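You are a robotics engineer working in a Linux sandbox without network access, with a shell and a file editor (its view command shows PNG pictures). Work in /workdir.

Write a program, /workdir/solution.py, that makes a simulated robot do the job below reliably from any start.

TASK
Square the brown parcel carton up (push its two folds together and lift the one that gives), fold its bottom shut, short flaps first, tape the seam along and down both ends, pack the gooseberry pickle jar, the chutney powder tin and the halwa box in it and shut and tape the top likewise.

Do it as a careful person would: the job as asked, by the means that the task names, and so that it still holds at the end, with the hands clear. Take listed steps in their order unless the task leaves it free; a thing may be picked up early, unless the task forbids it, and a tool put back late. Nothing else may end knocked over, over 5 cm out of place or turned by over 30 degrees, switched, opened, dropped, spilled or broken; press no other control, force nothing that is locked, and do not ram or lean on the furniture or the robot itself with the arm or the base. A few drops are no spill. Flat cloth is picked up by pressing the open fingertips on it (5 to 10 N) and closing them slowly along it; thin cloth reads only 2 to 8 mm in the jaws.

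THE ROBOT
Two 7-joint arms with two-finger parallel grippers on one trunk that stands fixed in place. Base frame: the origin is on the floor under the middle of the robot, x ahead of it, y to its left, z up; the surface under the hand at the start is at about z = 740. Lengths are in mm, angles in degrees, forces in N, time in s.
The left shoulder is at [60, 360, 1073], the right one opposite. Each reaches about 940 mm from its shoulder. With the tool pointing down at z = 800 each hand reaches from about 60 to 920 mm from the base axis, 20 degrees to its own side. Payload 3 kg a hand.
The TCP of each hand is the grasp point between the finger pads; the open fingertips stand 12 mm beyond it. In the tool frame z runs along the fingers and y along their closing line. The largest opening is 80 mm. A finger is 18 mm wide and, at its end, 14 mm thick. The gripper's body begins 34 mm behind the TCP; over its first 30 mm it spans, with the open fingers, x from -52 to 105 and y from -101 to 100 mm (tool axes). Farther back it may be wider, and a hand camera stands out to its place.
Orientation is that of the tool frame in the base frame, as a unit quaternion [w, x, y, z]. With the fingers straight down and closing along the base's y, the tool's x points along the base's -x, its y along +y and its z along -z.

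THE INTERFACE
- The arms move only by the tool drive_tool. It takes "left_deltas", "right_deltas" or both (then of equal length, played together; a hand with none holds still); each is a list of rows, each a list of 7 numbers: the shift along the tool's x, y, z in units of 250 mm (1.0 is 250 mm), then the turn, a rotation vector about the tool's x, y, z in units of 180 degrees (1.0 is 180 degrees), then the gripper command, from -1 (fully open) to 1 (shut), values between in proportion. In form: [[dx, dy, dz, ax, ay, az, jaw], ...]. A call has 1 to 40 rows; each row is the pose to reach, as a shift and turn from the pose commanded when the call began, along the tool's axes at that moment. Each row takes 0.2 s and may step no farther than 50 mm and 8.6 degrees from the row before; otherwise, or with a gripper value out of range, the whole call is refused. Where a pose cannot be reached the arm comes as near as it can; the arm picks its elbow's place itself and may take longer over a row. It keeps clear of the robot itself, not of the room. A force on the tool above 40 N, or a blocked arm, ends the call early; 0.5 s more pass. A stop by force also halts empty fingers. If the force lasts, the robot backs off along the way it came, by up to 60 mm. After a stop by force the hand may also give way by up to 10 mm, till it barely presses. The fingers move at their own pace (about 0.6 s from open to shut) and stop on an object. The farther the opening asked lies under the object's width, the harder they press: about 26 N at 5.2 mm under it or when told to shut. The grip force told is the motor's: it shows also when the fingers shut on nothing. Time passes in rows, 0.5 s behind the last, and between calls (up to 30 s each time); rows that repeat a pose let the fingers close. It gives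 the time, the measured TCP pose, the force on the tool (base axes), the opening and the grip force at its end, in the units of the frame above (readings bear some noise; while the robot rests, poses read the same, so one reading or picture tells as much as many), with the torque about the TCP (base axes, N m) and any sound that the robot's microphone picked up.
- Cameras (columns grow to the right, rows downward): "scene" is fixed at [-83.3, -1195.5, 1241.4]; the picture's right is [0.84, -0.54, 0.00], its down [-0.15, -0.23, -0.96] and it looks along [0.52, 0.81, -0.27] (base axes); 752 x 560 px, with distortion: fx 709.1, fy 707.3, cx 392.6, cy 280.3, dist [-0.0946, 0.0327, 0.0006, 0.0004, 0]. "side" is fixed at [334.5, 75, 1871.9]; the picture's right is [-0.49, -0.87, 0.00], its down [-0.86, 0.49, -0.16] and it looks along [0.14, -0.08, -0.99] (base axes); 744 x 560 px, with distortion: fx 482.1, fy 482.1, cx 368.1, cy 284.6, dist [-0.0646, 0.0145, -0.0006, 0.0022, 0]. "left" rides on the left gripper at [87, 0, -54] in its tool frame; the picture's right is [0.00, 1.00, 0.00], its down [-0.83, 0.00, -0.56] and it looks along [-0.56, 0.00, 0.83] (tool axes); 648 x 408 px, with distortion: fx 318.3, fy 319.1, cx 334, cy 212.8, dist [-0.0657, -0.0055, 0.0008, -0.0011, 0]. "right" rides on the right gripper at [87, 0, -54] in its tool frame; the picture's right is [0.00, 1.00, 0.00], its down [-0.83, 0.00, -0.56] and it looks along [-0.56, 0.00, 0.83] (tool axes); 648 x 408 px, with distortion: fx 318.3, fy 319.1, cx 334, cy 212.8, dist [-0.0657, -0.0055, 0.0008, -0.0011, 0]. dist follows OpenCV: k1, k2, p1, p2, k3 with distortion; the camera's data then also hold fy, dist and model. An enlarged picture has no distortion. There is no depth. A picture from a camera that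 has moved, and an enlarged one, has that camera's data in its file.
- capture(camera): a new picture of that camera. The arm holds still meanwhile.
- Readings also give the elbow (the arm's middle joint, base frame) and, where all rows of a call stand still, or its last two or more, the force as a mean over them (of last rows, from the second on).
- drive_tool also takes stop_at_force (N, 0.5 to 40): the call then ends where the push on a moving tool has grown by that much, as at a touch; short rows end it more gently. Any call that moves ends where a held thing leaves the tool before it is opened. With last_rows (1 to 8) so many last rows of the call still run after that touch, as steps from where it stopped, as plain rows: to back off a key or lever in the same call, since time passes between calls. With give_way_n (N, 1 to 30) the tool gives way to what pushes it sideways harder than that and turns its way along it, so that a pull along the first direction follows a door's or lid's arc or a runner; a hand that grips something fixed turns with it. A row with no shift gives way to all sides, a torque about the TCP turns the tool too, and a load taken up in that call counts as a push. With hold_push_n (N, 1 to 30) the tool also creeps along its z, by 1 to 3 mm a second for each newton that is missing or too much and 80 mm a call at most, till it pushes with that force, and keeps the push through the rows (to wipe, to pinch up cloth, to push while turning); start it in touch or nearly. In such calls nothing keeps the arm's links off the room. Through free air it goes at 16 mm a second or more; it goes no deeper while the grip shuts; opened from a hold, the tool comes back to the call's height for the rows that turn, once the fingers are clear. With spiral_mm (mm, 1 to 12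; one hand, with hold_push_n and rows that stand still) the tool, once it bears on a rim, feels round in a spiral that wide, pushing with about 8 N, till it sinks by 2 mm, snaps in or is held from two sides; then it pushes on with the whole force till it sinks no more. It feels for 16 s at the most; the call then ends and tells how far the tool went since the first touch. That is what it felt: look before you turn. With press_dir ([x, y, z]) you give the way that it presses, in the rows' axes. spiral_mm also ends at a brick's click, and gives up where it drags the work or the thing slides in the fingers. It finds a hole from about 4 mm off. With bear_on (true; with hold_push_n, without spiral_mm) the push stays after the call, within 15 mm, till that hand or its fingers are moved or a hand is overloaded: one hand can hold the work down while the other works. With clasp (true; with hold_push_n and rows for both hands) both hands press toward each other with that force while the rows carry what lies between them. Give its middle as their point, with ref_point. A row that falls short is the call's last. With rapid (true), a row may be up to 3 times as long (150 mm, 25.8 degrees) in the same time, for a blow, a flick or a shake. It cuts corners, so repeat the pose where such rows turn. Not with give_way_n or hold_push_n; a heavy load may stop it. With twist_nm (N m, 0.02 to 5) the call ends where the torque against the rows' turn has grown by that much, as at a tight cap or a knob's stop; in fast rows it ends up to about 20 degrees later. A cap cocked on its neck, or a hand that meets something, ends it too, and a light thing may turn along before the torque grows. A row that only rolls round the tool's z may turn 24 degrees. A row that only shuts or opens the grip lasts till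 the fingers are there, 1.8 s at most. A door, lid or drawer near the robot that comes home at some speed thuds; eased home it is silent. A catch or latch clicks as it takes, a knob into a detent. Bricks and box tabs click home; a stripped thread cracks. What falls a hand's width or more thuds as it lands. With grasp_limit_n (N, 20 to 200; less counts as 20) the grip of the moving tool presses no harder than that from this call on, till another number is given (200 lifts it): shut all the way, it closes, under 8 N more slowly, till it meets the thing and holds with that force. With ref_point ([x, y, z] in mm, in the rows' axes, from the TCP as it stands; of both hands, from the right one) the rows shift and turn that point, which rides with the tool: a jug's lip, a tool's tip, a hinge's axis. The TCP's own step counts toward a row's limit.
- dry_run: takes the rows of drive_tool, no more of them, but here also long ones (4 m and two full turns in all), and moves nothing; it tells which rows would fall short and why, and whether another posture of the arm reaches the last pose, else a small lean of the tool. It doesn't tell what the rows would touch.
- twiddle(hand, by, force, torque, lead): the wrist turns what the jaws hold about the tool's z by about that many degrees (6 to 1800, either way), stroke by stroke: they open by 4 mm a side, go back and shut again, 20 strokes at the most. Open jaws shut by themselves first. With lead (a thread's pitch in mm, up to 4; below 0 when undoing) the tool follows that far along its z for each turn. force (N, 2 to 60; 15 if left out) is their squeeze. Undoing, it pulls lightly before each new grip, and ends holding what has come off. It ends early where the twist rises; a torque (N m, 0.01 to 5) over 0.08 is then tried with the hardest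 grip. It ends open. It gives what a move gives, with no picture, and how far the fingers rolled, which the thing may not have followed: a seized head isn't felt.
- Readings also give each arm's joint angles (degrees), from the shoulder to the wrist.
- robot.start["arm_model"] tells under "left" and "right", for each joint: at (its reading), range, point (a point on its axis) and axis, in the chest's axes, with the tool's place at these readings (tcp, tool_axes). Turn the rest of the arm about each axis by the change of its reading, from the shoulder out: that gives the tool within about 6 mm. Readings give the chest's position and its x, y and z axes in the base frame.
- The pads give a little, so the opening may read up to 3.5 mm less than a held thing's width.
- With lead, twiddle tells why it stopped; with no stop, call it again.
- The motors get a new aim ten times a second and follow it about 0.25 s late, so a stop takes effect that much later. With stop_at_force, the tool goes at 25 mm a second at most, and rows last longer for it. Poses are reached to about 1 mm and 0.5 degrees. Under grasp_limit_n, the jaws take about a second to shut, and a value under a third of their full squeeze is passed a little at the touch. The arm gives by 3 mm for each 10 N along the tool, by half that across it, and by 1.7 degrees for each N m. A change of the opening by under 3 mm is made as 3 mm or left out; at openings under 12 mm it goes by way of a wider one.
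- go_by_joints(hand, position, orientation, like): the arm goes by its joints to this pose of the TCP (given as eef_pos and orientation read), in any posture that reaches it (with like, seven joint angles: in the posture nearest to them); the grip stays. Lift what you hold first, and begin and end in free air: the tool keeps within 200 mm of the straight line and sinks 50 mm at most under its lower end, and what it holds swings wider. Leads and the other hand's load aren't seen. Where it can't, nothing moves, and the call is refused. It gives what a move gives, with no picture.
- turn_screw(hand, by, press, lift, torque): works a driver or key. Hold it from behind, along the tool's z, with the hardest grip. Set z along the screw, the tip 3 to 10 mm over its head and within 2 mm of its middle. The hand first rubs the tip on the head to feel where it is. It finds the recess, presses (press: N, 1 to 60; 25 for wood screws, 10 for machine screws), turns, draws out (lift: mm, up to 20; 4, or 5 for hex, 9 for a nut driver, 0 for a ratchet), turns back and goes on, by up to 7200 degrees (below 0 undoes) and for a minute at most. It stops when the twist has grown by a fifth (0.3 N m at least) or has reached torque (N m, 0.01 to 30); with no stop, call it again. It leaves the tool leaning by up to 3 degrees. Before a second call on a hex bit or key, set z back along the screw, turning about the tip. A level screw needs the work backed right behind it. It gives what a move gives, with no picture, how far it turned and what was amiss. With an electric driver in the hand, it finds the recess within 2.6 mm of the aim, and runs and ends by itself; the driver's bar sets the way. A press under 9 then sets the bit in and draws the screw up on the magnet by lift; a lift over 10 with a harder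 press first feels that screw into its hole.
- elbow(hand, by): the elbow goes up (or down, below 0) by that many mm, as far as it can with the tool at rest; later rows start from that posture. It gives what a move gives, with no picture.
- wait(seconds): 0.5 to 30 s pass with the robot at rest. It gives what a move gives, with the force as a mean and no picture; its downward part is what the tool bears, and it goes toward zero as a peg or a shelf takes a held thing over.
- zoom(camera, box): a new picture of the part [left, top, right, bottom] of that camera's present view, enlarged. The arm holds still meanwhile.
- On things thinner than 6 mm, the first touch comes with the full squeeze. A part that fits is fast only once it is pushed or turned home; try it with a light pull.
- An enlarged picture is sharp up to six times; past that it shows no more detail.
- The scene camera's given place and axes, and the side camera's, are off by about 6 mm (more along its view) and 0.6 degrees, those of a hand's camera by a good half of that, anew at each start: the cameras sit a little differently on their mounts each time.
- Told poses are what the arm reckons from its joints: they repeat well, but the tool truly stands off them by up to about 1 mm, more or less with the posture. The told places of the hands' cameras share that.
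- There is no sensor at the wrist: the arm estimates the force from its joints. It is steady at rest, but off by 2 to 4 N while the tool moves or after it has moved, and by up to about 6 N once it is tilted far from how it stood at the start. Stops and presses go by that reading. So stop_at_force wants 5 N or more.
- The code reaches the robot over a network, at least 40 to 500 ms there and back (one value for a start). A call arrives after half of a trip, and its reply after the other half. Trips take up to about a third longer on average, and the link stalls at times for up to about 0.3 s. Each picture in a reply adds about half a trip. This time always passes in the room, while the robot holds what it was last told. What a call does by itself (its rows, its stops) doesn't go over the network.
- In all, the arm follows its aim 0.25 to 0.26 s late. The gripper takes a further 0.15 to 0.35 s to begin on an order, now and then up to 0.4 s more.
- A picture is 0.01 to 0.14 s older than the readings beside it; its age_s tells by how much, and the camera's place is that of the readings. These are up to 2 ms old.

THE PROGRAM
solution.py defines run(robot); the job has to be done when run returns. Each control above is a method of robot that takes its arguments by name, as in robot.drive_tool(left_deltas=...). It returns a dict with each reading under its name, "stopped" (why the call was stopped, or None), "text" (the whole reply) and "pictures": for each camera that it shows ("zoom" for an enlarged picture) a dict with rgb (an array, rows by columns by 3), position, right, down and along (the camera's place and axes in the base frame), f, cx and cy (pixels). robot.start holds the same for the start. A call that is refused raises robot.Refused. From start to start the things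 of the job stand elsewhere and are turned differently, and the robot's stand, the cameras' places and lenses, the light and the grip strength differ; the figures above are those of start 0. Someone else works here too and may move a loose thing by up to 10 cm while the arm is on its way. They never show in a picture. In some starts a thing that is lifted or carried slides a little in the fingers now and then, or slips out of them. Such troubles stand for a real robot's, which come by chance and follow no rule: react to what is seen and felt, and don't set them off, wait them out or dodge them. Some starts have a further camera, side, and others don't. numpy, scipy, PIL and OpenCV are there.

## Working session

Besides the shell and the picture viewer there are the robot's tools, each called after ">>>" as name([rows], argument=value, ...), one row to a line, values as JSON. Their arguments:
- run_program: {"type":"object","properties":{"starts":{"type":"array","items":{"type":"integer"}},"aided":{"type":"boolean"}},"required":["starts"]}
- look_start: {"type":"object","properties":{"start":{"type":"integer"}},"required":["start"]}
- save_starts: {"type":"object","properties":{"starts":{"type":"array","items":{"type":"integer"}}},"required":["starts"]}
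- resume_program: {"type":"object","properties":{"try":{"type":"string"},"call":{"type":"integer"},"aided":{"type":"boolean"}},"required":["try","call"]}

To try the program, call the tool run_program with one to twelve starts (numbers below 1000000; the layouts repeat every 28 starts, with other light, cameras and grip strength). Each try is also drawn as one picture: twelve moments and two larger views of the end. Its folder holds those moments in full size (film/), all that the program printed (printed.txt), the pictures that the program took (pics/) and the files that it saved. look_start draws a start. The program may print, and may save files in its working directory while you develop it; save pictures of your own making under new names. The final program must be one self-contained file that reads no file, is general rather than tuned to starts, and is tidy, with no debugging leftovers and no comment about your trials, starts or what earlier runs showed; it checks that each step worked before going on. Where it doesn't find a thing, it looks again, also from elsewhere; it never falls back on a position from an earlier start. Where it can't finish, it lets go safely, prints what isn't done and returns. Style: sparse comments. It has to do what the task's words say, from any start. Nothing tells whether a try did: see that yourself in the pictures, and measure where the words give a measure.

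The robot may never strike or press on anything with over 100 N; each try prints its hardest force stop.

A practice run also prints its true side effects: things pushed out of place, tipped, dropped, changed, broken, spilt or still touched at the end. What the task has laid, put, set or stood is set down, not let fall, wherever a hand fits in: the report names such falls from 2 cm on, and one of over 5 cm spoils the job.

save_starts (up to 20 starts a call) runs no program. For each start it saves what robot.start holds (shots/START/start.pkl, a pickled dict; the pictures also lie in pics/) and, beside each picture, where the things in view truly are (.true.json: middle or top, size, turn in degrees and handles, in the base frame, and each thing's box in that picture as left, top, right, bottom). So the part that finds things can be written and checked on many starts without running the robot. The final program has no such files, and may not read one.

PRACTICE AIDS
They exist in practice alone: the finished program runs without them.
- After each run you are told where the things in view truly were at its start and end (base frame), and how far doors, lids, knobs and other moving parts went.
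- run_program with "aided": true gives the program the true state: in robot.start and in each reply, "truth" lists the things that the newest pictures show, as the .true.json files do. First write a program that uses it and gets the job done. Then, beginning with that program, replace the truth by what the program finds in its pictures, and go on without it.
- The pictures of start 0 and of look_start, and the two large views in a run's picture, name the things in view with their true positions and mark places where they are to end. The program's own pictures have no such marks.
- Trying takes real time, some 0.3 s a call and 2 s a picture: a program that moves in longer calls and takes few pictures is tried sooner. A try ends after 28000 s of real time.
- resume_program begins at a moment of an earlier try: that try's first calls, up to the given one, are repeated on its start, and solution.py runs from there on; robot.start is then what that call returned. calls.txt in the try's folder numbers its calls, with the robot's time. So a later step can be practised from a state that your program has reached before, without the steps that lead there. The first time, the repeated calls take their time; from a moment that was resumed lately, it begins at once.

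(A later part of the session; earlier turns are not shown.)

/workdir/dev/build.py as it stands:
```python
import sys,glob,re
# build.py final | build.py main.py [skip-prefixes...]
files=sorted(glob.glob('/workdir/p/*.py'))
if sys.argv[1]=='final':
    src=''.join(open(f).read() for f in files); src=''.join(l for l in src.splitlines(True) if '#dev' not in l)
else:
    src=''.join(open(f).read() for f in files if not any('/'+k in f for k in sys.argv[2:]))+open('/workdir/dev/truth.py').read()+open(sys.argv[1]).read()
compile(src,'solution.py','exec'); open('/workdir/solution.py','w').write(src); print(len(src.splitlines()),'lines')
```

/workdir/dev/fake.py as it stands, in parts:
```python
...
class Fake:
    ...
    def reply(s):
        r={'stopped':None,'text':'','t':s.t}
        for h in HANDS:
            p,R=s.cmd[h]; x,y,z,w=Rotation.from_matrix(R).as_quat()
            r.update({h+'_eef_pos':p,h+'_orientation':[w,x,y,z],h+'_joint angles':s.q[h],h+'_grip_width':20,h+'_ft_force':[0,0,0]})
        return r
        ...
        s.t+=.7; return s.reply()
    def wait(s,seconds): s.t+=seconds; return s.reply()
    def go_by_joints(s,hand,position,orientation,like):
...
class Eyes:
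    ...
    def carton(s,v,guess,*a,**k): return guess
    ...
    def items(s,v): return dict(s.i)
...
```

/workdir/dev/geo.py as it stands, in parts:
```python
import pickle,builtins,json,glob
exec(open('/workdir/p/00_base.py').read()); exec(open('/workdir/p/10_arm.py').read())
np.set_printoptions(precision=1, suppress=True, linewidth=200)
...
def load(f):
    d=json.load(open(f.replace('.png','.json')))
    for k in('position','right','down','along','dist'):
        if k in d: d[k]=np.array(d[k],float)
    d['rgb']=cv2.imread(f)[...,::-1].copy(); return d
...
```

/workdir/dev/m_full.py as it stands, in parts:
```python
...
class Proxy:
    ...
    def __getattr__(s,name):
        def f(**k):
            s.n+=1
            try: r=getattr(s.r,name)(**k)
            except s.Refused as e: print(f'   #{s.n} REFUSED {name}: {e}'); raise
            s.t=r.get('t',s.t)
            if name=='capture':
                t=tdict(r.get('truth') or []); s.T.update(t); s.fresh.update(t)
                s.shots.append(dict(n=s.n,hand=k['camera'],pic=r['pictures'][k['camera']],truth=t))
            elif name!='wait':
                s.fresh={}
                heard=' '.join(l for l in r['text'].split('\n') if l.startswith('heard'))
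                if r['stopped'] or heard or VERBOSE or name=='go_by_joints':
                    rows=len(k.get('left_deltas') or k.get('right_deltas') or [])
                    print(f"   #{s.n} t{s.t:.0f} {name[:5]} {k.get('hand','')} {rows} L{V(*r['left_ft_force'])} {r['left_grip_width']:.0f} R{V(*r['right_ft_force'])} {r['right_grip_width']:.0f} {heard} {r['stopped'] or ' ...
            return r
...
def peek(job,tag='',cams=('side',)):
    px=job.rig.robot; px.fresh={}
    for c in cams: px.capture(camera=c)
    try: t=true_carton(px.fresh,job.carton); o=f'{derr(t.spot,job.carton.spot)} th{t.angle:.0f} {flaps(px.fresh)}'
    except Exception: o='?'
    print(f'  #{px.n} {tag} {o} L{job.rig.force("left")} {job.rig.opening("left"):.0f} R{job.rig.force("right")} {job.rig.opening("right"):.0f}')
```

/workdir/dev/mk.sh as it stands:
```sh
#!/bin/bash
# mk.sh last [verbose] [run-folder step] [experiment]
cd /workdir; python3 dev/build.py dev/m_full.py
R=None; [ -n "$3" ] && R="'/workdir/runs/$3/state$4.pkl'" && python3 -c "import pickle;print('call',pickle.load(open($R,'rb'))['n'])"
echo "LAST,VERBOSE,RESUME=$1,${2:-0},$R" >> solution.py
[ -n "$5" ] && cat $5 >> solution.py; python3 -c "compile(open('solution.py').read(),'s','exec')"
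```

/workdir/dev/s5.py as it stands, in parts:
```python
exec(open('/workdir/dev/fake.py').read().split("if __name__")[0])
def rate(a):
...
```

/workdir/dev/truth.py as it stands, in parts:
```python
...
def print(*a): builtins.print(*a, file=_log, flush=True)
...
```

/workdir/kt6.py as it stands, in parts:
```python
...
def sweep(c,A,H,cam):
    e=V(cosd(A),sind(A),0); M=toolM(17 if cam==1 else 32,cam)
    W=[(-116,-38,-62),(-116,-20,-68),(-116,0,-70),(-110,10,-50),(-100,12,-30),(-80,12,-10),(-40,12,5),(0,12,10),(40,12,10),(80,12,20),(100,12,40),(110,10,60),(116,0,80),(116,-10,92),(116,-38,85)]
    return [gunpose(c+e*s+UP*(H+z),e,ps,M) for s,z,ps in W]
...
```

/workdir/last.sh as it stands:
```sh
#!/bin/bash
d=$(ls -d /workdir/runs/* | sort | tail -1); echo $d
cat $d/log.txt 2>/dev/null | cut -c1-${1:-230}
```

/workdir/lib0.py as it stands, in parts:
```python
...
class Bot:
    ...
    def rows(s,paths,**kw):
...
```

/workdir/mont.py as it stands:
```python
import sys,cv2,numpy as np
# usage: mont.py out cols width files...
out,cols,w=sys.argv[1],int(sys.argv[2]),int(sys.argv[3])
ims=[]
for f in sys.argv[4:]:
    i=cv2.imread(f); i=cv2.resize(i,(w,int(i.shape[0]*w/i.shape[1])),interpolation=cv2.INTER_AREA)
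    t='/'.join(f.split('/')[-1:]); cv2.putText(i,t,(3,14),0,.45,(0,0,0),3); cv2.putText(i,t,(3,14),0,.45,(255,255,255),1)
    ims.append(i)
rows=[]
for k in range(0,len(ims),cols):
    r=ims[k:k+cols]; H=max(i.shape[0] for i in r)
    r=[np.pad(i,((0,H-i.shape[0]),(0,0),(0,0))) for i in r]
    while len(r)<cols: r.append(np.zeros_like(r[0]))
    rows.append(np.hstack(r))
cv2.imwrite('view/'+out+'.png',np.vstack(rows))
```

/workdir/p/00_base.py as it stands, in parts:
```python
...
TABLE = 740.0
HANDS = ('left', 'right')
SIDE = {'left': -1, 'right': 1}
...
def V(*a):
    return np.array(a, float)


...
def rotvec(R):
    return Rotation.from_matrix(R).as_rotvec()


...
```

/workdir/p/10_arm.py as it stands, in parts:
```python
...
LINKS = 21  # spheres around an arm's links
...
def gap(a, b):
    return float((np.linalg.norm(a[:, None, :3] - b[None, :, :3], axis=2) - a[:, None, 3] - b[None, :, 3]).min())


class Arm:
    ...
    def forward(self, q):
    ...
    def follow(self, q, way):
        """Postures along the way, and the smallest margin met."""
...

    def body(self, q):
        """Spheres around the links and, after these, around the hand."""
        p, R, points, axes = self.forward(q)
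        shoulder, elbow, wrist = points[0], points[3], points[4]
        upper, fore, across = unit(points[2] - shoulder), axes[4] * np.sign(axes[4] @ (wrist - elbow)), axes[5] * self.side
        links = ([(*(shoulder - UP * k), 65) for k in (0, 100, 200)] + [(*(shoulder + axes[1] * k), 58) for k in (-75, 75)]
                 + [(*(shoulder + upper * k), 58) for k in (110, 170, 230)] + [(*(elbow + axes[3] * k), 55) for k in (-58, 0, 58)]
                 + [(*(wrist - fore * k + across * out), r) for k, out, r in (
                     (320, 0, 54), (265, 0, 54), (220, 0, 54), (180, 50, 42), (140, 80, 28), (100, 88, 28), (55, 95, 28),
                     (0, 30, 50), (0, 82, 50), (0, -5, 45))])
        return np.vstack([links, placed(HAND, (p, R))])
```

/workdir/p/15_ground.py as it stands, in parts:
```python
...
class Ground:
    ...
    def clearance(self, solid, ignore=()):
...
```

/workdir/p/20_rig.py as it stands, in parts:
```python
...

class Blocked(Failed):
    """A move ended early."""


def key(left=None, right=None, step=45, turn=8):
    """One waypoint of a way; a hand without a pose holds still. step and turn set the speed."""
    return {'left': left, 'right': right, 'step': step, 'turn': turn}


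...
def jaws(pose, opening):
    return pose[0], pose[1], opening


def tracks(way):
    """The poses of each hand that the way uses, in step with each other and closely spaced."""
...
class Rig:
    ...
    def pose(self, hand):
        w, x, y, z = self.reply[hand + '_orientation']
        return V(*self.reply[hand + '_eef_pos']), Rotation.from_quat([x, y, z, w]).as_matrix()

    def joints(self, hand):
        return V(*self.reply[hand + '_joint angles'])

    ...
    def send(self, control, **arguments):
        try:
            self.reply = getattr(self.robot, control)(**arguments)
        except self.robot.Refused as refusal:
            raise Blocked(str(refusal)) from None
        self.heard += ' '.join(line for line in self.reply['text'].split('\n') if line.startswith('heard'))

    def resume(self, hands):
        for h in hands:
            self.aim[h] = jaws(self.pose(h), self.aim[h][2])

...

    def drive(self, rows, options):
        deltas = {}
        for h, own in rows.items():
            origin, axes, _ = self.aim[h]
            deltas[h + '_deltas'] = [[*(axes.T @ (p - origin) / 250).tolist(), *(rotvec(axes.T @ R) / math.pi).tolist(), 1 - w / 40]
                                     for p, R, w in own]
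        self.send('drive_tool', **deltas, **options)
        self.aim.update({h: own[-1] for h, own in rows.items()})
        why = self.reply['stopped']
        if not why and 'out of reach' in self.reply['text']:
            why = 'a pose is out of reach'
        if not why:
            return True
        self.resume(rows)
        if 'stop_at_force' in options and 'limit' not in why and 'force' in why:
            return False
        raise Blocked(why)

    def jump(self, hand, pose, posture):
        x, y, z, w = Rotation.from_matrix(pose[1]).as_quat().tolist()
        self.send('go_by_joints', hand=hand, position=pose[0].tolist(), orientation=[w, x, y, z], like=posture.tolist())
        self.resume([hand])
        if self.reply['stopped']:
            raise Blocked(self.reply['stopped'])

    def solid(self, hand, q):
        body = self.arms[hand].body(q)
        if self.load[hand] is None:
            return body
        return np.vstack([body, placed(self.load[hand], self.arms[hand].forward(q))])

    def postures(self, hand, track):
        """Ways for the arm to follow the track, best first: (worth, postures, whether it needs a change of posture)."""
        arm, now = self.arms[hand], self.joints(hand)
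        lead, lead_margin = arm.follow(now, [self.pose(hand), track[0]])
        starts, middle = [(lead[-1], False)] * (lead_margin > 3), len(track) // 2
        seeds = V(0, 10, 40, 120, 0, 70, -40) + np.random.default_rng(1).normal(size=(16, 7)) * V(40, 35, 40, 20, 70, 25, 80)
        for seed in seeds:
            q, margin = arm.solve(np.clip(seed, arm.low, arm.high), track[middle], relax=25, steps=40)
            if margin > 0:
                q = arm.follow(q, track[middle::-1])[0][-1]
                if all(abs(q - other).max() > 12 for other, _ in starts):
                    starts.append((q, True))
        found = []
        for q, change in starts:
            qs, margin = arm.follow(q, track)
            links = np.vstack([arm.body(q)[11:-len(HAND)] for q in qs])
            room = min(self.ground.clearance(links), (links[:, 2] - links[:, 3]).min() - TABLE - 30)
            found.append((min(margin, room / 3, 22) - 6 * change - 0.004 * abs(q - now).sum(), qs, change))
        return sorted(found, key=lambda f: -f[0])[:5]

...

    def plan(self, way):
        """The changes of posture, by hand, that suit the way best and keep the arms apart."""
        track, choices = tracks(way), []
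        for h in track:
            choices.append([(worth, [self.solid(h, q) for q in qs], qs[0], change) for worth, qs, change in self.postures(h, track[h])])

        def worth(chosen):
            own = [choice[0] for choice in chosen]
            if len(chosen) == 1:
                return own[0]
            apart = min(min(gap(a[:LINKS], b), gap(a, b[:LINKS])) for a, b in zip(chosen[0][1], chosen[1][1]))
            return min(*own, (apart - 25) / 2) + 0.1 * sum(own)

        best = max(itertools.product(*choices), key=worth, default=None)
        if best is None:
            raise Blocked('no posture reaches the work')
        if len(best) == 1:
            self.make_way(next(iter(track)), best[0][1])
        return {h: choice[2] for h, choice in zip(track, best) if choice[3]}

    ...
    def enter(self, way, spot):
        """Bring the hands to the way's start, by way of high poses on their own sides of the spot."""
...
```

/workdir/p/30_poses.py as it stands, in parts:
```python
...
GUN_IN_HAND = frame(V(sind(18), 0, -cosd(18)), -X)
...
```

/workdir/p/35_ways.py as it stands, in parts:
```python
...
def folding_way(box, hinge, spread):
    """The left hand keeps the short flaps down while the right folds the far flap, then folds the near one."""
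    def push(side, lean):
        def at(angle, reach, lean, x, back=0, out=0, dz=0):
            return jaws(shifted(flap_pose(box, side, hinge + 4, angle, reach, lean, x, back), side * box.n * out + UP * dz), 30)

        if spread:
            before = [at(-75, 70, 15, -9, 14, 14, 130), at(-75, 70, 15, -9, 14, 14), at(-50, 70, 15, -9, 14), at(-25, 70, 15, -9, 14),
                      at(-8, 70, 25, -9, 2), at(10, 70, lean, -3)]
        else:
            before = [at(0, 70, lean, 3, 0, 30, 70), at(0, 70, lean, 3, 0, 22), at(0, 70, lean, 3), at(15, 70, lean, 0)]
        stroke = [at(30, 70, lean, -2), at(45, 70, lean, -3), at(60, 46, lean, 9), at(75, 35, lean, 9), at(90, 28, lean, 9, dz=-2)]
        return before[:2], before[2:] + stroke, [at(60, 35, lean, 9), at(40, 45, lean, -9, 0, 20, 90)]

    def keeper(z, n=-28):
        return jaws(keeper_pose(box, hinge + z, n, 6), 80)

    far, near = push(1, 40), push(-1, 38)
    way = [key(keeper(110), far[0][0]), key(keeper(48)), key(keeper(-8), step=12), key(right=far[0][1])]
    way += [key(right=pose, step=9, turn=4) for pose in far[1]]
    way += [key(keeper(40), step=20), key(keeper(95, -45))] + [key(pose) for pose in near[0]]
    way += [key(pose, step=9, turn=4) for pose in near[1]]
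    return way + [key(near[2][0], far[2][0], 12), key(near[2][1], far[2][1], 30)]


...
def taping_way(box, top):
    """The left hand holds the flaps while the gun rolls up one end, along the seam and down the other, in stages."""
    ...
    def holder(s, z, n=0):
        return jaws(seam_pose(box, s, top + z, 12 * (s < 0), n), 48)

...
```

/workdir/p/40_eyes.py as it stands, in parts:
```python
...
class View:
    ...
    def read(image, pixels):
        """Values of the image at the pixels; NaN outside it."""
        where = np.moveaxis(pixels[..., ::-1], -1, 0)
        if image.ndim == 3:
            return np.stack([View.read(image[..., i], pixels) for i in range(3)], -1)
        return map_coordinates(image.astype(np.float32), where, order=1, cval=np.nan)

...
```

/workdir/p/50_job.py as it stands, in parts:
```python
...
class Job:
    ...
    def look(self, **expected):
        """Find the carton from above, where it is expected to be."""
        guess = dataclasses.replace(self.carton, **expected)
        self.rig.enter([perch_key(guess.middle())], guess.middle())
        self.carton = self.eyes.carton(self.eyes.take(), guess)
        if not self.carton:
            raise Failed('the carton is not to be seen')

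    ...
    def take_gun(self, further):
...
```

>>> resume_program(try="066_start21", call=55, aided=true)

```text
start 21: the program ran to its end; ended at 217 s after 38 calls; force stops 0; side effects: parcel back bottom is still touched; parcel front bottom is still touched; parcel gun is still touched; picture: runs/067_start21/film.png
truly, at the start (base frame, mm): brown parcel carton middle [490.0, -10.0, 742.0], turned -90.0 degrees; gooseberry pickle jar middle [606.0, 249.0, 782.0], turned 59.0 degrees; brown parcel carton inside top [445.0, -10.0, 813.0], turned -90.0 degrees; chutney powder tin middle [529.0, 295.0, 783.0], turned 59.0 degrees; halwa box middle [452.0, 341.0, 778.0], turned 59.0 degrees; brown parcel carton back wall middle [490.0, -150.0, 751.0], turned to 178.0 degrees (shut 90.0, open 0.0); brown parcel carton left wall middle [490.0, 20.0, 748.0], turned to 2.0 degrees (shut 90.0, open 0.0); brown parcel carton back bottom flap middle [404.0, -150.0, 751.0], turned to 0.0 degrees (shut 90.0, open 0.0); brown parcel carton right wall middle [490.0, -180.0, 744.0], turned to 2.0 degrees (shut 90.0, open 0.0); brown parcel carton front bottom flap middle [404.0, -10.0, 742.0], turned to 0.0 degrees (shut 90.0, open 0.0); brown parcel carton back top flap middle [576.0, -150.0, 751.0], turned to 0.0 degrees (shut 90.0, open 0.0); brown parcel carton left bottom flap middle [408.0, 20.0, 748.0], turned to 0.0 degrees (shut 90.0, open 0.0); brown parcel carton front top flap middle [576.0, -10.0, 742.0], turned to 0.0 degrees (shut 90.0, open 0.0); brown parcel carton right bottom flap middle [408.0, -180.0, 744.0], turned to -0.0 degrees (shut 90.0, open 0.0); brown parcel carton left top flap middle [572.0, 20.0, 748.0], turned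 to 0.0 degrees (shut 90.0, open 0.0); food board middle [529.0, 295.0, 744.0], turned 59.0 degrees
truly, at the end (base frame, mm): brown parcel carton middle [373.0, -62.0, 860.0], turned -114.0 degrees; gooseberry pickle jar middle [606.0, 249.0, 782.0], turned 59.0 degrees; brown parcel carton inside top [438.0, -92.0, 905.0], turned -114.0 degrees; chutney powder tin middle [529.0, 295.0, 783.0], turned 59.0 degrees; halwa box middle [452.0, 341.0, 778.0], turned 59.0 degrees; brown parcel carton right bottom flap middle [411.0, -156.0, 908.0], turned to 89.3 degrees (shut 90.0, open 0.0); brown parcel carton back bottom flap middle [469.0, -113.0, 920.0], turned to 77.4 degrees (shut 90.0, open 0.0); blue tape gun middle [509.0, 11.0, 1058.0], turned 66.0 degrees; brown parcel carton right wall middle [396.0, -188.0, 861.0], turned to 87.2 degrees (shut 90.0, open 0.0); brown parcel carton front bottom flap middle [405.0, -77.0, 914.0], turned to 86.1 degrees (shut 90.0, open 0.0); brown parcel carton back wall middle [501.0, -127.0, 862.0], turned to 92.8 degrees (shut 90.0, open 0.0); brown parcel carton left bottom flap middle [462.0, -34.0, 908.0], turned to 89.6 degrees (shut 90.0, open 0.0); brown parcel carton right top flap middle [396.0, -188.0, 778.0], turned to 0.0 degrees (shut 90.0, open 0.0); brown parcel carton back top flap middle [502.0, -127.0, 775.0], turned to 0.2 degrees (shut 90.0, open 0.0); brown parcel carton left wall middle [479.0, -2.0, 861.0], turned to 87.2 degrees (shut 90.0, open 0.0); brown parcel carton front top flap middle [381.0, -66.0, 775.0], turned to 12.6 degrees (shut 90.0, open 0.0)
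truly, parts that move: brown parcel carton back wall turns from 90 (shut) to 0 (open) degrees: 178 at the start, 85.7 to 178 on the way, 92.8 at the end; brown parcel carton left wall turns from 90 (shut) to 0 (open) degrees: 2 at the start, 2 to 94.3 on the way, 87.2 at the end; brown parcel carton back bottom flap turns from 90 (shut) to 0 (open) degrees: 0 at the start, -3 to 88.7 on the way, 77.4 at the end; brown parcel carton right wall turns from 90 (shut) to 0 (open) degrees: 2 at the start, 2 to 94.3 on the way, 87.2 at the end; brown parcel carton front bottom flap turns from 90 (shut) to 0 (open) degrees: 0 at the start, -2.8 to 86.1 on the way, 86.1 at the end; brown parcel carton back top flap turns from 90 (shut) to 0 (open) degrees: 0 at the start, 0 to 4.6 on the way, 0.2 at the end; brown parcel carton left bottom flap turns from 90 (shut) to 0 (open) degrees: 0 at the start, 0 to 109.5 on the way, 89.6 at the end; brown parcel carton front top flap turns from 90 (shut) to 0 (open) degrees: 0 at the start, -0.1 to 12.9 on the way, 12.6 at the end
```

```bash
cd /workdir; ./last.sh 200
```

```text
/workdir/runs/067_start21
== 7 tape the bottom #55 t0 real0
gun 0.9444444179534912 0.8870967741935484
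  #59 gun (520.7,-381.2,9.5) (0.5,-1.4,-0.5)
gun 0.30161592530849646 0.9591836734693877
  #62 gun None None
   #64 t194 go_by left 0 L[ 1.1  0.9 -1.2] 30 R[-0.3  0.7 -3.8] 22  
   #65 t196 go_by right 0 L[1.6 0.9 1.1] 30 R[ 0.8  1.9 -6.2] 22  
  #67 entered (0.7,-0.7,-0.0) th87 bb=50 fb=39 ft=1 lb=88 rb=89 rt=0 L[ 1.3 -0.2  1.6] 48 R[ 0.2  0.1 -5. ] 22
  #69 ready0 L(-431,-200,311) R(150,-171,210)  (0.7,-0.7,-0.0) th87 bb=50 fb=39 ft=1 lb=88 rb=89 rt=0 L[1.2 0.2 1.7] 48 R[ 0.1  0.  -5.1] 22
  #72 ready1 L(-431,-201,312) R(-135,-141,150)  (0.6,-0.7,0.0) th87 bb=50 fb=39 ft=1 lb=88 lt=-0 rb=89 L[ 0.3  0.8 -0.3] 48 R[-0.4  0.1 -4.9] 22
  #74 ready2 L(-432,-201,311) R(-139,-1,147)  (0.6,-0.7,0.0) th87 bb=50 fb=39 ft=1 lb=88 lt=-0 rb=89 L[-0.1  1.7  0.5] 48 R[ 0.1 -0.3 -4.4] 22
  #77 ready3 L(-432,-201,311) R(-129,-2,131)  (0.7,-0.7,-0.0) th87 bb=50 bt=2 fb=39 ft=1 lb=88 lt=-0 rb=89 L[-0.2  1.8  0.3] 48 R[-0.8  1.  -2.4] 22
  #79 ready4 L(-202,-240,312) R(-129,-1,130)  (0.7,-0.7,-0.0) th87 bb=50 bt=2 fb=39 ft=1 lb=88 lt=-0 rb=89 L[-0.2  0.5  0.3] 48 R[-0.1  1.4 -5. ] 22
  #81 ready5 L(21,-200,256) R(-129,-1,130)  (0.7,-0.7,0.0) th87 bb=50 fb=39 ft=1 lb=88 lt=-0 rb=89 rt=0 L[ 0.6  2.  -1.3] 48 R[-0.2  1.8 -5.4] 22
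  #83 ready6 L(71,-90,245) R(-129,-2,130)  (0.7,-0.6,-0.0) th87 bb=50 bt=2 fb=39 ft=1 lb=88 rb=89 rt=0 L[ 0.6 -0.4  0.2] 48 R[-0.7  2.  -5.5] 22
  #85 ready7 L(70,0,242) R(-129,-2,130)  (0.7,-0.6,-0.0) th87 bb=50 bt=2 fb=39 ft=1 lb=88 rb=89 rt=0 L[-1.5  0.5 -0.2] 48 R[-1.5  2.2 -5.5] 22
  #88 ready8 L(70,3,191) R(-129,-2,130)  (0.9,-22.8,-0.0) th87 bb=77 bt=0 fb=86 ft=13 lb=90 lt=-0 rb=89 rt=0 L[ 2.8 -1.  15.5] 46 R[-0.9  2.1 -5.2] 22
  #90 up0 L(70,3,191) R(-101,-2,131)  (1.0,-22.7,-0.0) th87 bb=77 bt=0 fb=86 ft=13 lb=90 lt=-0 rb=89 rt=0 L[ 3.7 -1.2 15.3] 46 R[ 1.9  5.9 -5.2] 23
  #93 up1 L(71,3,191) R(-100,-1,167)  (1.3,-22.7,0.1) th87 bb=77 bt=0 fb=86 ft=13 lb=90 lt=-0 rb=89 rt=0 L[ 3.4 -1.6 14.6] 46 R[ 2.5  4.9 -5.8] 23
== end #93 t217 real69
```

```bash
cd /workdir; ls runs/067_start21/pics | grep png; python3 mont.py a 2 640 $(ls runs/067_start21/pics/*scene.png | tail -3) $(ls runs/067_start21/pics/*side.png | tail -1)
```

```text
074_right.png
078_right.png
082_right.png
088_side.png
090_side.png
092_side.png
093_scene.png
095_side.png
097_side.png
098_scene.png
100_side.png
102_side.png
104_side.png
106_side.png
108_side.png
109_scene.png
111_side.png
113_side.png
114_scene.png
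```

View /workdir/view/a.png

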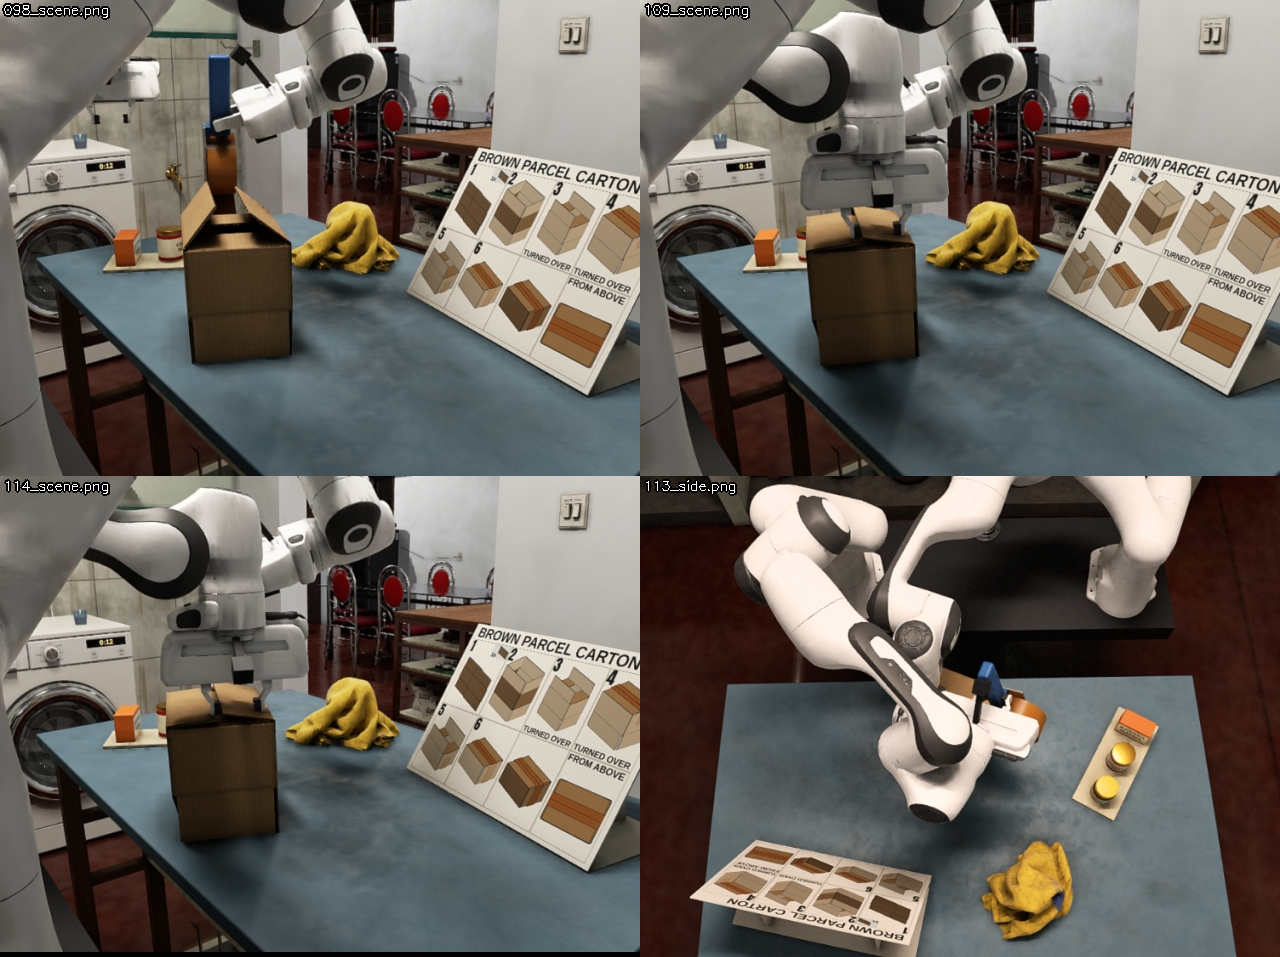

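```bash
cd /workdir; sed -i 's/return jaws(seam_pose(box, s, top + z, 12 \* (s < 0), n), 48)/return jaws(seam_pose(box, s, top + z, 12 * (s < 0), n), 76)/; s/at(90, 28, lean, 9, dz=-2)\]/at(90, 28, lean, 9, dz=-4)]/' p/35_ways.py
cat > dev/x.py <<'E'
def loc(job,h):
    p,R=job.rig.pose(h); b=job.carton.spot
    if h=='right': p=p+R@GUN_IN_HAND.T@V(188.5,-33,0)
    d=p-b.c; return f'({d@b.e:.0f},{d@b.n:.0f},{d[2]:.0f})'
def fold_long(self):
    way=folding_way(self.carton.spot, self.carton.hinge, self.carton.long < -25)
    self.rig.enter(way,self.carton.spot)
    self.rig.follow(way[1:3]); peek(self,'keeper')
    self.rig.follow(way[3:11]); peek(self,'far')
    self.rig.follow(way[11:15]); peek(self,'keeper off')
    self.rig.follow(way[15:-2]); peek(self,'near')
    self.rig.follow(way[-2:])
    self.look(long=46, short=55)
Job.fold_long=fold_long
def tape(self):
    box=self.carton.spot
    stages=taping_way(box,self.carton.hinge+6); whole=sum(stages.values(),[])
    self.take_gun(whole); self.rig.enter(whole,box); peek(self,'entered')
    self.rig.follow(stages.pop('ready')); peek(self,'ready')
    for name,way in stages.items():
        for i,k in enumerate(way):
            self.rig.heard=''; self.rig.follow([k]); peek(self,f'{name}{i} L{loc(self,"left")} R{loc(self,"right")} {self.rig.heard}',('side','scene') if i==len(way)-1 else ('side',))
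Job.tape=tape
E
dev/mk.sh 7 0 066_start21 6 dev/x.py
```

```text
1443 lines
call 48
```

>>> resume_program(try="066_start21", call=48, aided=true)

```text
start 21: the program ran to its end; ended at 201 s after 26 calls; force stops 0; side effects: parcel gun is still touched; picture: runs/068_start21/film.png
truly, at the start (base frame, mm): brown parcel carton middle [490.0, -10.0, 742.0], turned -90.0 degrees; gooseberry pickle jar middle [606.0, 249.0, 782.0], turned 59.0 degrees; brown parcel carton inside top [445.0, -10.0, 813.0], turned -90.0 degrees; chutney powder tin middle [529.0, 295.0, 783.0], turned 59.0 degrees; halwa box middle [452.0, 341.0, 778.0], turned 59.0 degrees; brown parcel carton back wall middle [490.0, -150.0, 751.0], turned to 178.0 degrees (shut 90.0, open 0.0); brown parcel carton left wall middle [490.0, 20.0, 748.0], turned to 2.0 degrees (shut 90.0, open 0.0); brown parcel carton back bottom flap middle [404.0, -150.0, 751.0], turned to 0.0 degrees (shut 90.0, open 0.0); brown parcel carton right wall middle [490.0, -180.0, 744.0], turned to 2.0 degrees (shut 90.0, open 0.0); brown parcel carton front bottom flap middle [404.0, -10.0, 742.0], turned to 0.0 degrees (shut 90.0, open 0.0); brown parcel carton back top flap middle [576.0, -150.0, 751.0], turned to 0.0 degrees (shut 90.0, open 0.0); brown parcel carton left bottom flap middle [408.0, 20.0, 748.0], turned to 0.0 degrees (shut 90.0, open 0.0); brown parcel carton front top flap middle [576.0, -10.0, 742.0], turned to 0.0 degrees (shut 90.0, open 0.0); brown parcel carton right bottom flap middle [408.0, -180.0, 744.0], turned to -0.0 degrees (shut 90.0, open 0.0); brown parcel carton left top flap middle [572.0, 20.0, 748.0], turned to 0.0 degrees (shut 90.0, open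 0.0); food board middle [529.0, 295.0, 744.0], turned 59.0 degrees
truly, at the end (base frame, mm): brown parcel carton middle [392.0, -70.0, 861.0], turned -114.0 degrees; gooseberry pickle jar middle [606.0, 249.0, 782.0], turned 59.0 degrees; brown parcel carton inside top [458.0, -99.0, 906.0], turned -114.0 degrees; chutney powder tin middle [529.0, 295.0, 783.0], turned 59.0 degrees; halwa box middle [452.0, 341.0, 778.0], turned 59.0 degrees; blue tape gun middle [520.0, -383.0, 1099.0], turned 9.0 degrees; brown parcel carton right bottom flap middle [430.0, -163.0, 909.0], turned to 88.6 degrees (shut 90.0, open 0.0); brown parcel carton right wall middle [414.0, -195.0, 861.0], turned to 87.3 degrees (shut 90.0, open 0.0); brown parcel carton back bottom flap middle [495.0, -123.0, 934.0], turned to 51.8 degrees (shut 90.0, open 0.0); food board middle [529.0, 295.0, 744.0], turned 59.0 degrees; brown parcel carton back wall middle [520.0, -135.0, 861.0], turned to 92.7 degrees (shut 90.0, open 0.0); brown parcel carton front bottom flap middle [415.0, -80.0, 938.0], turned to 44.6 degrees (shut 90.0, open 0.0); brown parcel carton right top flap middle [414.0, -195.0, 779.0], turned to 0.0 degrees (shut 90.0, open 0.0); brown parcel carton left bottom flap middle [482.0, -41.0, 909.0], turned to 88.5 degrees (shut 90.0, open 0.0); brown parcel carton back top flap middle [519.0, -134.0, 775.0], turned to 1.7 degrees (shut 90.0, open 0.0); brown parcel carton left wall middle [498.0, -10.0, 861.0], turned to 87.3 degrees (shut 90.0, open 0.0)
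truly, parts that move: brown parcel carton back wall turns from 90 (shut) to 0 (open) degrees: 178 at the start, 85.7 to 178 on the way, 92.7 at the end; brown parcel carton left wall turns from 90 (shut) to 0 (open) degrees: 2 at the start, 2 to 94.3 on the way, 87.3 at the end; brown parcel carton back bottom flap turns from 90 (shut) to 0 (open) degrees: 0 at the start, -3 to 90.8 on the way, 51.8 at the end; brown parcel carton right wall turns from 90 (shut) to 0 (open) degrees: 2 at the start, 2 to 94.3 on the way, 87.3 at the end; brown parcel carton front bottom flap turns from 90 (shut) to 0 (open) degrees: 0 at the start, -2.8 to 90.3 on the way, 44.6 at the end; brown parcel carton back top flap turns from 90 (shut) to 0 (open) degrees: 0 at the start, 0 to 4.7 on the way, 1.7 at the end; brown parcel carton left bottom flap turns from 90 (shut) to 0 (open) degrees: 0 at the start, 0 to 109.5 on the way, 88.5 at the end; brown parcel carton front top flap turns from 90 (shut) to 0 (open) degrees: 0 at the start, -0.7 to 1.5 on the way, 0.9 at the end
```

```bash
cd /workdir; ./last.sh 200
```

```text
/workdir/runs/068_start21
== 6 fold the long bottom flaps #48 t0 real0
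   #49 t151 go_by right 0 L[-0.1 -0.5 -0.9] 0 R[-0.1 -0.9 -0.1] 0  
  #52 keeper (-11.0,-0.3,-0.6) th87 bb=-1 bt=2 fb=-2 ft=1 lb=99 lt=-0 rb=105 rt=0 L[ 0.9 -0.7  7.6] 80 R[ 0.3  2.  -0.7] 30
  #54 far (-10.8,1.7,-0.6) th87 bb=91 bt=3 fb=-2 ft=-1 lb=99 lt=-0 rb=105 rt=0 L[ 2.4 -4.1  5.4] 79 R[-6.7  3.2 12.9] 30
  #56 keeper off (-10.7,3.9,-0.6) th87 bb=90 bt=5 fb=-2 ft=-1 lb=90 lt=-0 rb=90 rt=0 L[ 0.3 -0.8  1.7] 30 R[-2.6  2.1 10.8] 30
  #58 near (-10.8,1.7,-0.6) th87 bb=90 bt=3 fb=90 ft=1 lb=90 lt=-0 rb=90 rt=0 L[ 6.5 -4.2 12.9] 30 R[-6.1  2.8 12.4] 30
  #63 fit (457.1,-101.9,245.8) th87 up s78 l46 q0.95 from(11.6,-4.0,0.1) err(-0.9,0.7,0.1) true th87 up bb=52 fb=45 lb=88 rb=89
== 7 tape the bottom #63 t174 real32
   #65 t184 go_by right 0 L[ 1. -1. -1.] 30 R[ 1.7  2.1 -0.9] 30  
gun 0.923858642578125 0.8870967741935484
  #68 gun (520.9,-381.7,9.4) (0.6,-1.8,-0.6)
gun 0.24746060371398926 0.8775510204081632
  #71 gun None None
   #73 t201 go_by left 0 L[0.9 0.8 0.1] 30 R[ 1.4  1.3 -4.1] 22  
   #74 REFUSED go_by_joints: it found no way there; nothing moved
~~~~^^
  File "solution.py", line 1462, in tape
    self.take_gun(whole); self.rig.enter(whole,box); peek(self,'entered')
                          ~~~~~~~~~~~~~~^^^^^^^^^^^
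  File "solution.py", line 432, in enter
    self.jump(h, outer[h], posture)
    ~~~~~~~~~^^^^^^^^^^^^^^^^^^^^^^
  File "solution.py", line 360, in jump
    self.send('go_by_joints', hand=hand, position=pose[0].tolist(), orientation=[w, x, y, z], like=posture.tolist())
    ~~~~~~~~~^^^^^^^^^^^^^^^^^^^^^^^^^^^^^^^^^^^^^^^^^^^^^^^^^^^^^^^^^^^^^^^^^^^^^^^^^^^^^^^^^^^^^^^^^^^^^^^^^^^^^^^
  File "solution.py", line 320, in send
    raise Blocked(str(refusal)) from None
<run_path>.Blocked: it found no way there; nothing moved

== end #74 t201 real60
```

```bash
cd /workdir; python3 - <<'E'
s=open('p/20_rig.py').read()
a=s.index("    def jump(self, hand, pose, posture):"); b=s.index("    def solid(self, hand, q):")
s=s[:a]+s[b:]
a=s.index("    def plan(self, way):")
new='''    def plan(self, way, failed):
        """Postures along the way, by hand, that keep the arms apart and begin unlike those that failed."""
        choices = {}
        for h, track in tracks(way).items():
            choices[h] = [(worth, qs, change, [self.solid(h, q) for q in qs]) for worth, qs, change in self.postures(h, track)
                          if all(abs(qs[0] - q).max() > 12 for q in failed[h])]

        def worth(chosen):
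            own = [choice[0] for choice in chosen]
            if len(chosen) == 1:
                return own[0]
            apart = min(min(gap(a[:LINKS], b), gap(a, b[:LINKS])) for a, b in zip(chosen[0][3], chosen[1][3]))
            return min(*own, (apart - 15) / 2) + 0.1 * sum(own)

        best = max(itertools.product(*choices.values()), key=worth, default=None)
        if best is None:
            raise Blocked('no posture reaches the work')
        return {h: choice[1:] for h, choice in zip(choices, best)}

    def make_way(self, hand, solids):
        """Move the other hand aside if it is near the solids that this one will sweep."""
        other = HANDS[hand == 'left']
        if min(gap(solid, self.solid(other, self.joints(other))) for solid in solids) < 50:
            p, R, _ = self.aim[other]
            self.follow([key(**{other: (V(420, -SIDE[other] * 450, max(p[2], TABLE + 400)), R)})])

    def change_posture(self, hand, posture):
        """Go to the posture by the joints, in short legs along a route that stays high."""
        arm, now = self.arms[hand], self.joints(hand)

        def legs(via):
            return np.vstack([np.linspace(a, b, 2 + int(abs(b - a).max() / 15))[1:] for a, b in ((now, via), (via, posture))])

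        def worth(via):
            moving = np.vstack([self.solid(hand, q)[LINKS - 3:] for q in legs(via)])
            room = min(self.ground.clearance(moving), (moving[:, 2] - moving[:, 3]).min() - TABLE - 130, moving[:, 0].min() - 150,
                       250 - (SIDE[hand] * moving[:, 1]).min() * 0 + 0)
            return min(room, 60) - 0.1 * np.linalg.norm(via - middle)

        middle = (now + posture) / 2
        noise = np.random.default_rng(1).normal(size=(30, 7)) * V(20, 20, 20, 20, 30, 30, 10)
        route = legs(max(np.clip(np.vstack([middle, middle + noise]), arm.low + 5, arm.high - 5), key=worth))
        self.make_way(hand, [self.solid(hand, q) for q in route])
        while len(route):
            count = next(n for n in range(len(route), 0, -1) if n == 1 or arm.keeps_close(self.joints(hand), route[:n]))
            p, R = arm.forward(route[count - 1])[:2]
            x, y, z, w = Rotation.from_matrix(R).as_quat().tolist()
            self.send('go_by_joints', hand=hand, position=p.tolist(), orientation=[w, x, y, z], like=route[count - 1].tolist())
            self.resume([hand])
            if self.reply['stopped']:
                raise Blocked(self.reply['stopped'])
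            route = route[count:]

    def falls_short(self, way):
        """The hands that would not reach all of the way from where they are."""
        track = tracks(way)
        count = len(next(iter(track.values())))
        chosen = np.unique(np.linspace(0, count - 1, 40).round().astype(int))
        try:
            text = self.robot.dry_run(**self.deltas({h: [jaws(own[i], 80) for i in chosen] for h, own in track.items()}))['text']
        except self.robot.Refused:
            return []
        return [h for h in track if f'{h} hand would fall short' in text]

    def enter(self, way, spot):
        """Bring the hands to the way's start, in fit postures and by way of high poses on their own sides of the spot."""
        outer, failed = {}, {h: [] for h in HANDS}
        for h, ((p, R, *_), *_) in tracks(way).items():
            y = spot.c[1] - SIDE[h] * max(190, SIDE[h] * (spot.c[1] - p[1]))
            outer[h] = V(min(p[0], 520), y, max(p[2], TABLE + (350 if self.load[h] is None else 430))), R
        for _ in range(4):
            plan = self.plan([key(**outer)] + way, failed)
            short = []
            for h, (postures, change, solids) in plan.items():
                if len(plan) == 1:
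                    self.make_way(h, solids)
                try:
                    if change:
                        self.change_posture(h, postures[0])
                except Refused:
                    short.append(h)
            short = short or self.falls_short([key(**outer)] + way)
            if not short:
                break
            for h in short:
                failed[h].append(plan[h][0][0])
        self.follow([key(**outer), key(**{h: next(k[h] for k in way if k[h]) for h in outer})])


'''
s=s[:a]+new
s=s.replace('''class Blocked(Failed):
    """A move ended early."""
''','''class Blocked(Failed):
    """A move ended early."""


class Refused(Blocked):
    """A move was not begun."""
''').replace("raise Blocked(str(refusal)) from None","raise Refused(str(refusal)) from None")
s=s.replace('''    def drive(self, rows, options):
        deltas = {}
        for h, own in rows.items():
            origin, axes, _ = self.aim[h]
            deltas[h + '_deltas'] = [[*(axes.T @ (p - origin) / 250).tolist(), *(rotvec(axes.T @ R) / math.pi).tolist(), 1 - w / 40]
                                     for p, R, w in own]
        self.send('drive_tool', **deltas, **options)
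''','''    def deltas(self, rows):
        deltas = {}
        for h, own in rows.items():
            origin, axes, _ = self.aim[h]
            deltas[h + '_deltas'] = [[*(axes.T @ (p - origin) / 250).tolist(), *(rotvec(axes.T @ R) / math.pi).tolist(), 1 - w / 40]
                                     for p, R, w in own]
        return deltas

    def drive(self, rows, options):
        self.send('drive_tool', **self.deltas(rows), **options)
''')
s=s.replace(""", moving[:, 0].min() - 150,
                       250 - (SIDE[hand] * moving[:, 1]).min() * 0 + 0)""",""", moving[:, 0].min() - 100)""")
s=s.replace("min(margin, room / 3, 22) - 6 * change","min(margin, room / 3, 22) - (6 if self.load[hand] is None else 12) * change")
open('p/20_rig.py','w').write(s)
s=open('p/10_arm.py').read()
s=s.replace('''    def body(self, q):''','''    def keeps_close(self, q, route):
        """Whether a straight move of the joints to the route's end stays near the route, and the tool near a straight line."""
        line = np.linspace(q, route[-1], len(route) + 1)
        path, wanted = (np.array([self.forward(q)[0] for q in qs]) for qs in (line, route))
        chord = np.linspace(path[0], path[-1], 20)
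        return (np.linalg.norm(path[1:] - wanted, axis=1).max() < 50 and path[:, 2].min() > chord[:, 2].min() - 30
                and np.linalg.norm(path[:, None] - chord, axis=2).min(1).max() < 150)

    def body(self, q):''')
open('p/10_arm.py','w').write(s)
s=open('dev/m_full.py').read()
s=s.replace("""            s.t=r.get('t',s.t)
""","""            s.t=r.get('t',s.t)
            if name=='dry_run':
                if 'short' in r['text']: print(f'   #{s.n} dry',r['text'][:330].replace('\\n',' '))
                return r
""").replace("""{heard} {r['stopped'] or ''}")""","""{heard} {(r['stopped'] or '')[:90]}"+(f" q{V(*r[k['hand']+'_joint angles']).round()}" if 'hand' in k else ''))""")
open('dev/m_full.py','w').write(s)
s=open('dev/fake.py').read()
s=s.replace("    def wait(s,seconds)","    def dry_run(s,**k): return {'text':''}\n    def wait(s,seconds)")
open('dev/fake.py','w').write(s)
E
grep -n "dry" runs/06[0-5]*/log.txt | head -3; grep -h "fall short" -r runs/06*/log.txt | head -5 | cut -c1-600; time python3 dev/fake.py -v 21
```

```text
{'stopped': None, 'text': 'left hand would fall short: row 2, 3 (row 2: the arm is stretched; short by 279.0 mm and 0.0 degrees; another posture of the arm reaches the last pose)', 'left hand would fall short': 'row 2, 3 (row 2: the arm is stretched; short by 279.0 mm and 0.0 degrees; another posture of the arm reaches the last pose)'} 0.37798023223876953
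{'stopped': None, 'text': 'left hand would fall short: row 2 (row 2: the arm would meet the other arm; short by 68.0 mm and 0.0 degrees; another posture of the arm reaches the last pose)\nright hand would fall short: row 2 (row 2: the arm would meet the other arm; short by 47.0 mm and 0.0 degrees; another posture of the arm reaches the last pose)', 'left hand would fall short': 'row 2 (row 2: the arm would meet the other arm; short by 68.0 mm and 0.0 degrees; another posture of the arm reaches the last pose)', 'right hand would fall short': 'row 2 (row 2: the arm would meet the other arm; shor
   0 find the things    L  24 R  16 gap 172 room 999 jumps        999  
21: flat(490.0,-10.0,270.0) -> (490.0,-10.0,270.0) work(450.0,-110.0,246.0) edge 312
   1 make room for the  L  99 R  99 gap 999 room 999 jumps        999  
   2 push the carton op L   3 R   7 gap 128 room  22 jumps rlr    150  
   3 square the carton  L   9 R  24 gap 134 room  37 jumps l      142  
   4 stand the carton o L  23 R  37 gap  45 room 191 jumps        999  
   5 fold the short bot L  30 R   3 gap 139 room 124 jumps rr     194  
   6 fold the long bott L  25 R  39 gap   7 room 123 jumps r      196  [423. -98. 912.][ 481. -124.  970.]
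   7 tape the bottom    L  15 R  16 gap  24 room  37 jumps rrrrr  323  [ 422. -174.  981.][ 503.    9. 1063.]
   8 turn the carton ov L  30 R   3 gap 140 room  23 jumps rlr    140  
   9 stand the carton o L   5 R  38 gap  65 room 183 jumps        999  
  10 spread the top fla L  22 R  37 gap  36 room 118 jumps        999  
  11 pack the halwa box L  16 R  38 gap  70 room  18 jumps        999  
  12 pack the gooseberr L  27 R  38 gap 135 room  20 jumps        999  
  13 pack the chutney p L  17 R  38 gap  96 room  55 jumps        999  
  14 fold the short top L  50 R   3 gap 139 room 119 jumps rr     165  
  15 fold the long top  L  19 R  37 gap  10 room  81 jumps r      154  [423. -98. 843.][ 481. -124.  895.]
  16 tape the top       L   5 R  14 gap  24 room  56 jumps r      341  [ 422. -174.  853.][ 485.  -31. 1044.]
real	0m26.971s
user	0m26.933s
sys	0m0.103s
```

```bash
cd /workdir; python3 - <<'E'
s=open('p/35_ways.py').read()
s=s.replace("    way += [key(pose, step=9, turn=4) for pose in near[1]]\n","    way += [key(pose, step=9, turn=4) for pose in near[1] + near[1][-1:] * 15]\n")
open('p/35_ways.py','w').write(s)
s=open('dev/x.py').read()
s=s[:s.index('def fold_long')]+s[s.index('def tape'):]
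open('dev/x.py','w').write(s)
E
dev/mk.sh 7 0 066_start21 6 dev/x.py
```

```text
1501 lines
call 48
```

>>> resume_program(try="066_start21", call=48, aided=true)

```text
start 21: the program ran to its end; ended at 271 s after 82 calls; force stops 0; side effects: parcel gun is still touched; picture: runs/069_start21/film.png
truly, at the start (base frame, mm): brown parcel carton middle [490.0, -10.0, 742.0], turned -90.0 degrees; gooseberry pickle jar middle [606.0, 249.0, 782.0], turned 59.0 degrees; brown parcel carton inside top [445.0, -10.0, 813.0], turned -90.0 degrees; chutney powder tin middle [529.0, 295.0, 783.0], turned 59.0 degrees; halwa box middle [452.0, 341.0, 778.0], turned 59.0 degrees; brown parcel carton back wall middle [490.0, -150.0, 751.0], turned to 178.0 degrees (shut 90.0, open 0.0); brown parcel carton left wall middle [490.0, 20.0, 748.0], turned to 2.0 degrees (shut 90.0, open 0.0); brown parcel carton back bottom flap middle [404.0, -150.0, 751.0], turned to 0.0 degrees (shut 90.0, open 0.0); brown parcel carton right wall middle [490.0, -180.0, 744.0], turned to 2.0 degrees (shut 90.0, open 0.0); brown parcel carton front bottom flap middle [404.0, -10.0, 742.0], turned to 0.0 degrees (shut 90.0, open 0.0); brown parcel carton back top flap middle [576.0, -150.0, 751.0], turned to 0.0 degrees (shut 90.0, open 0.0); brown parcel carton left bottom flap middle [408.0, 20.0, 748.0], turned to 0.0 degrees (shut 90.0, open 0.0); brown parcel carton front top flap middle [576.0, -10.0, 742.0], turned to 0.0 degrees (shut 90.0, open 0.0); brown parcel carton right bottom flap middle [408.0, -180.0, 744.0], turned to -0.0 degrees (shut 90.0, open 0.0); brown parcel carton left top flap middle [572.0, 20.0, 748.0], turned to 0.0 degrees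 (shut 90.0, open 0.0); food board middle [529.0, 295.0, 744.0], turned 59.0 degrees
truly, at the end (base frame, mm): brown parcel carton middle [504.0, 5.0, 861.0], turned -167.0 degrees; gooseberry pickle jar middle [606.0, 249.0, 782.0], turned 59.0 degrees; brown parcel carton inside top [520.0, -65.0, 906.0], turned -167.0 degrees; chutney powder tin middle [529.0, 295.0, 783.0], turned 59.0 degrees; halwa box middle [452.0, 341.0, 778.0], turned 59.0 degrees; blue tape gun middle [358.0, -319.0, 1096.0], turned 66.0 degrees; brown parcel carton front bottom flap middle [510.0, -22.0, 934.0], turned to 52.0 degrees (shut 90.0, open 0.0); brown parcel carton right bottom flap middle [455.0, -81.0, 910.0], turned to 87.3 degrees (shut 90.0, open 0.0); brown parcel carton back bottom flap middle [529.0, -108.0, 934.0], turned to 51.3 degrees (shut 90.0, open 0.0); brown parcel carton right wall middle [421.0, -89.0, 861.0], turned to 89.3 degrees (shut 90.0, open 0.0); brown parcel carton left bottom flap middle [584.0, -49.0, 910.0], turned to 87.4 degrees (shut 90.0, open 0.0); brown parcel carton back wall middle [536.0, -135.0, 861.0], turned to 90.7 degrees (shut 90.0, open 0.0); brown parcel carton left wall middle [619.0, -41.0, 861.0], turned to 89.3 degrees (shut 90.0, open 0.0); brown parcel carton right top flap middle [421.0, -89.0, 779.0], turned to 0.0 degrees (shut 90.0, open 0.0); brown parcel carton front top flap middle [504.0, 5.0, 775.0], turned to 0.7 degrees (shut 90.0, open 0.0); brown parcel carton back top flap middle [535.0, -134.0, 775.0], turned to 1.2 degrees (shut 90.0, open 0.0)
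truly, parts that move: brown parcel carton back wall turns from 90 (shut) to 0 (open) degrees: 178 at the start, 89.7 to 178 on the way, 90.7 at the end; brown parcel carton left wall turns from 90 (shut) to 0 (open) degrees: 2 at the start, 2 to 90.3 on the way, 89.3 at the end; brown parcel carton back bottom flap turns from 90 (shut) to 0 (open) degrees: 0 at the start, -1 to 90 on the way, 51.3 at the end; brown parcel carton right wall turns from 90 (shut) to 0 (open) degrees: 2 at the start, 2 to 90.3 on the way, 89.3 at the end; brown parcel carton front bottom flap turns from 90 (shut) to 0 (open) degrees: 0 at the start, -1.5 to 90.3 on the way, 52 at the end; brown parcel carton back top flap turns from 90 (shut) to 0 (open) degrees: 0 at the start, 0 to 3.9 on the way, 1.2 at the end; brown parcel carton left bottom flap turns from 90 (shut) to 0 (open) degrees: 0 at the start, 0 to 90 on the way, 87.4 at the end; brown parcel carton front top flap turns from 90 (shut) to 0 (open) degrees: 0 at the start, 0 to 1.8 on the way, 0.7 at the end
```

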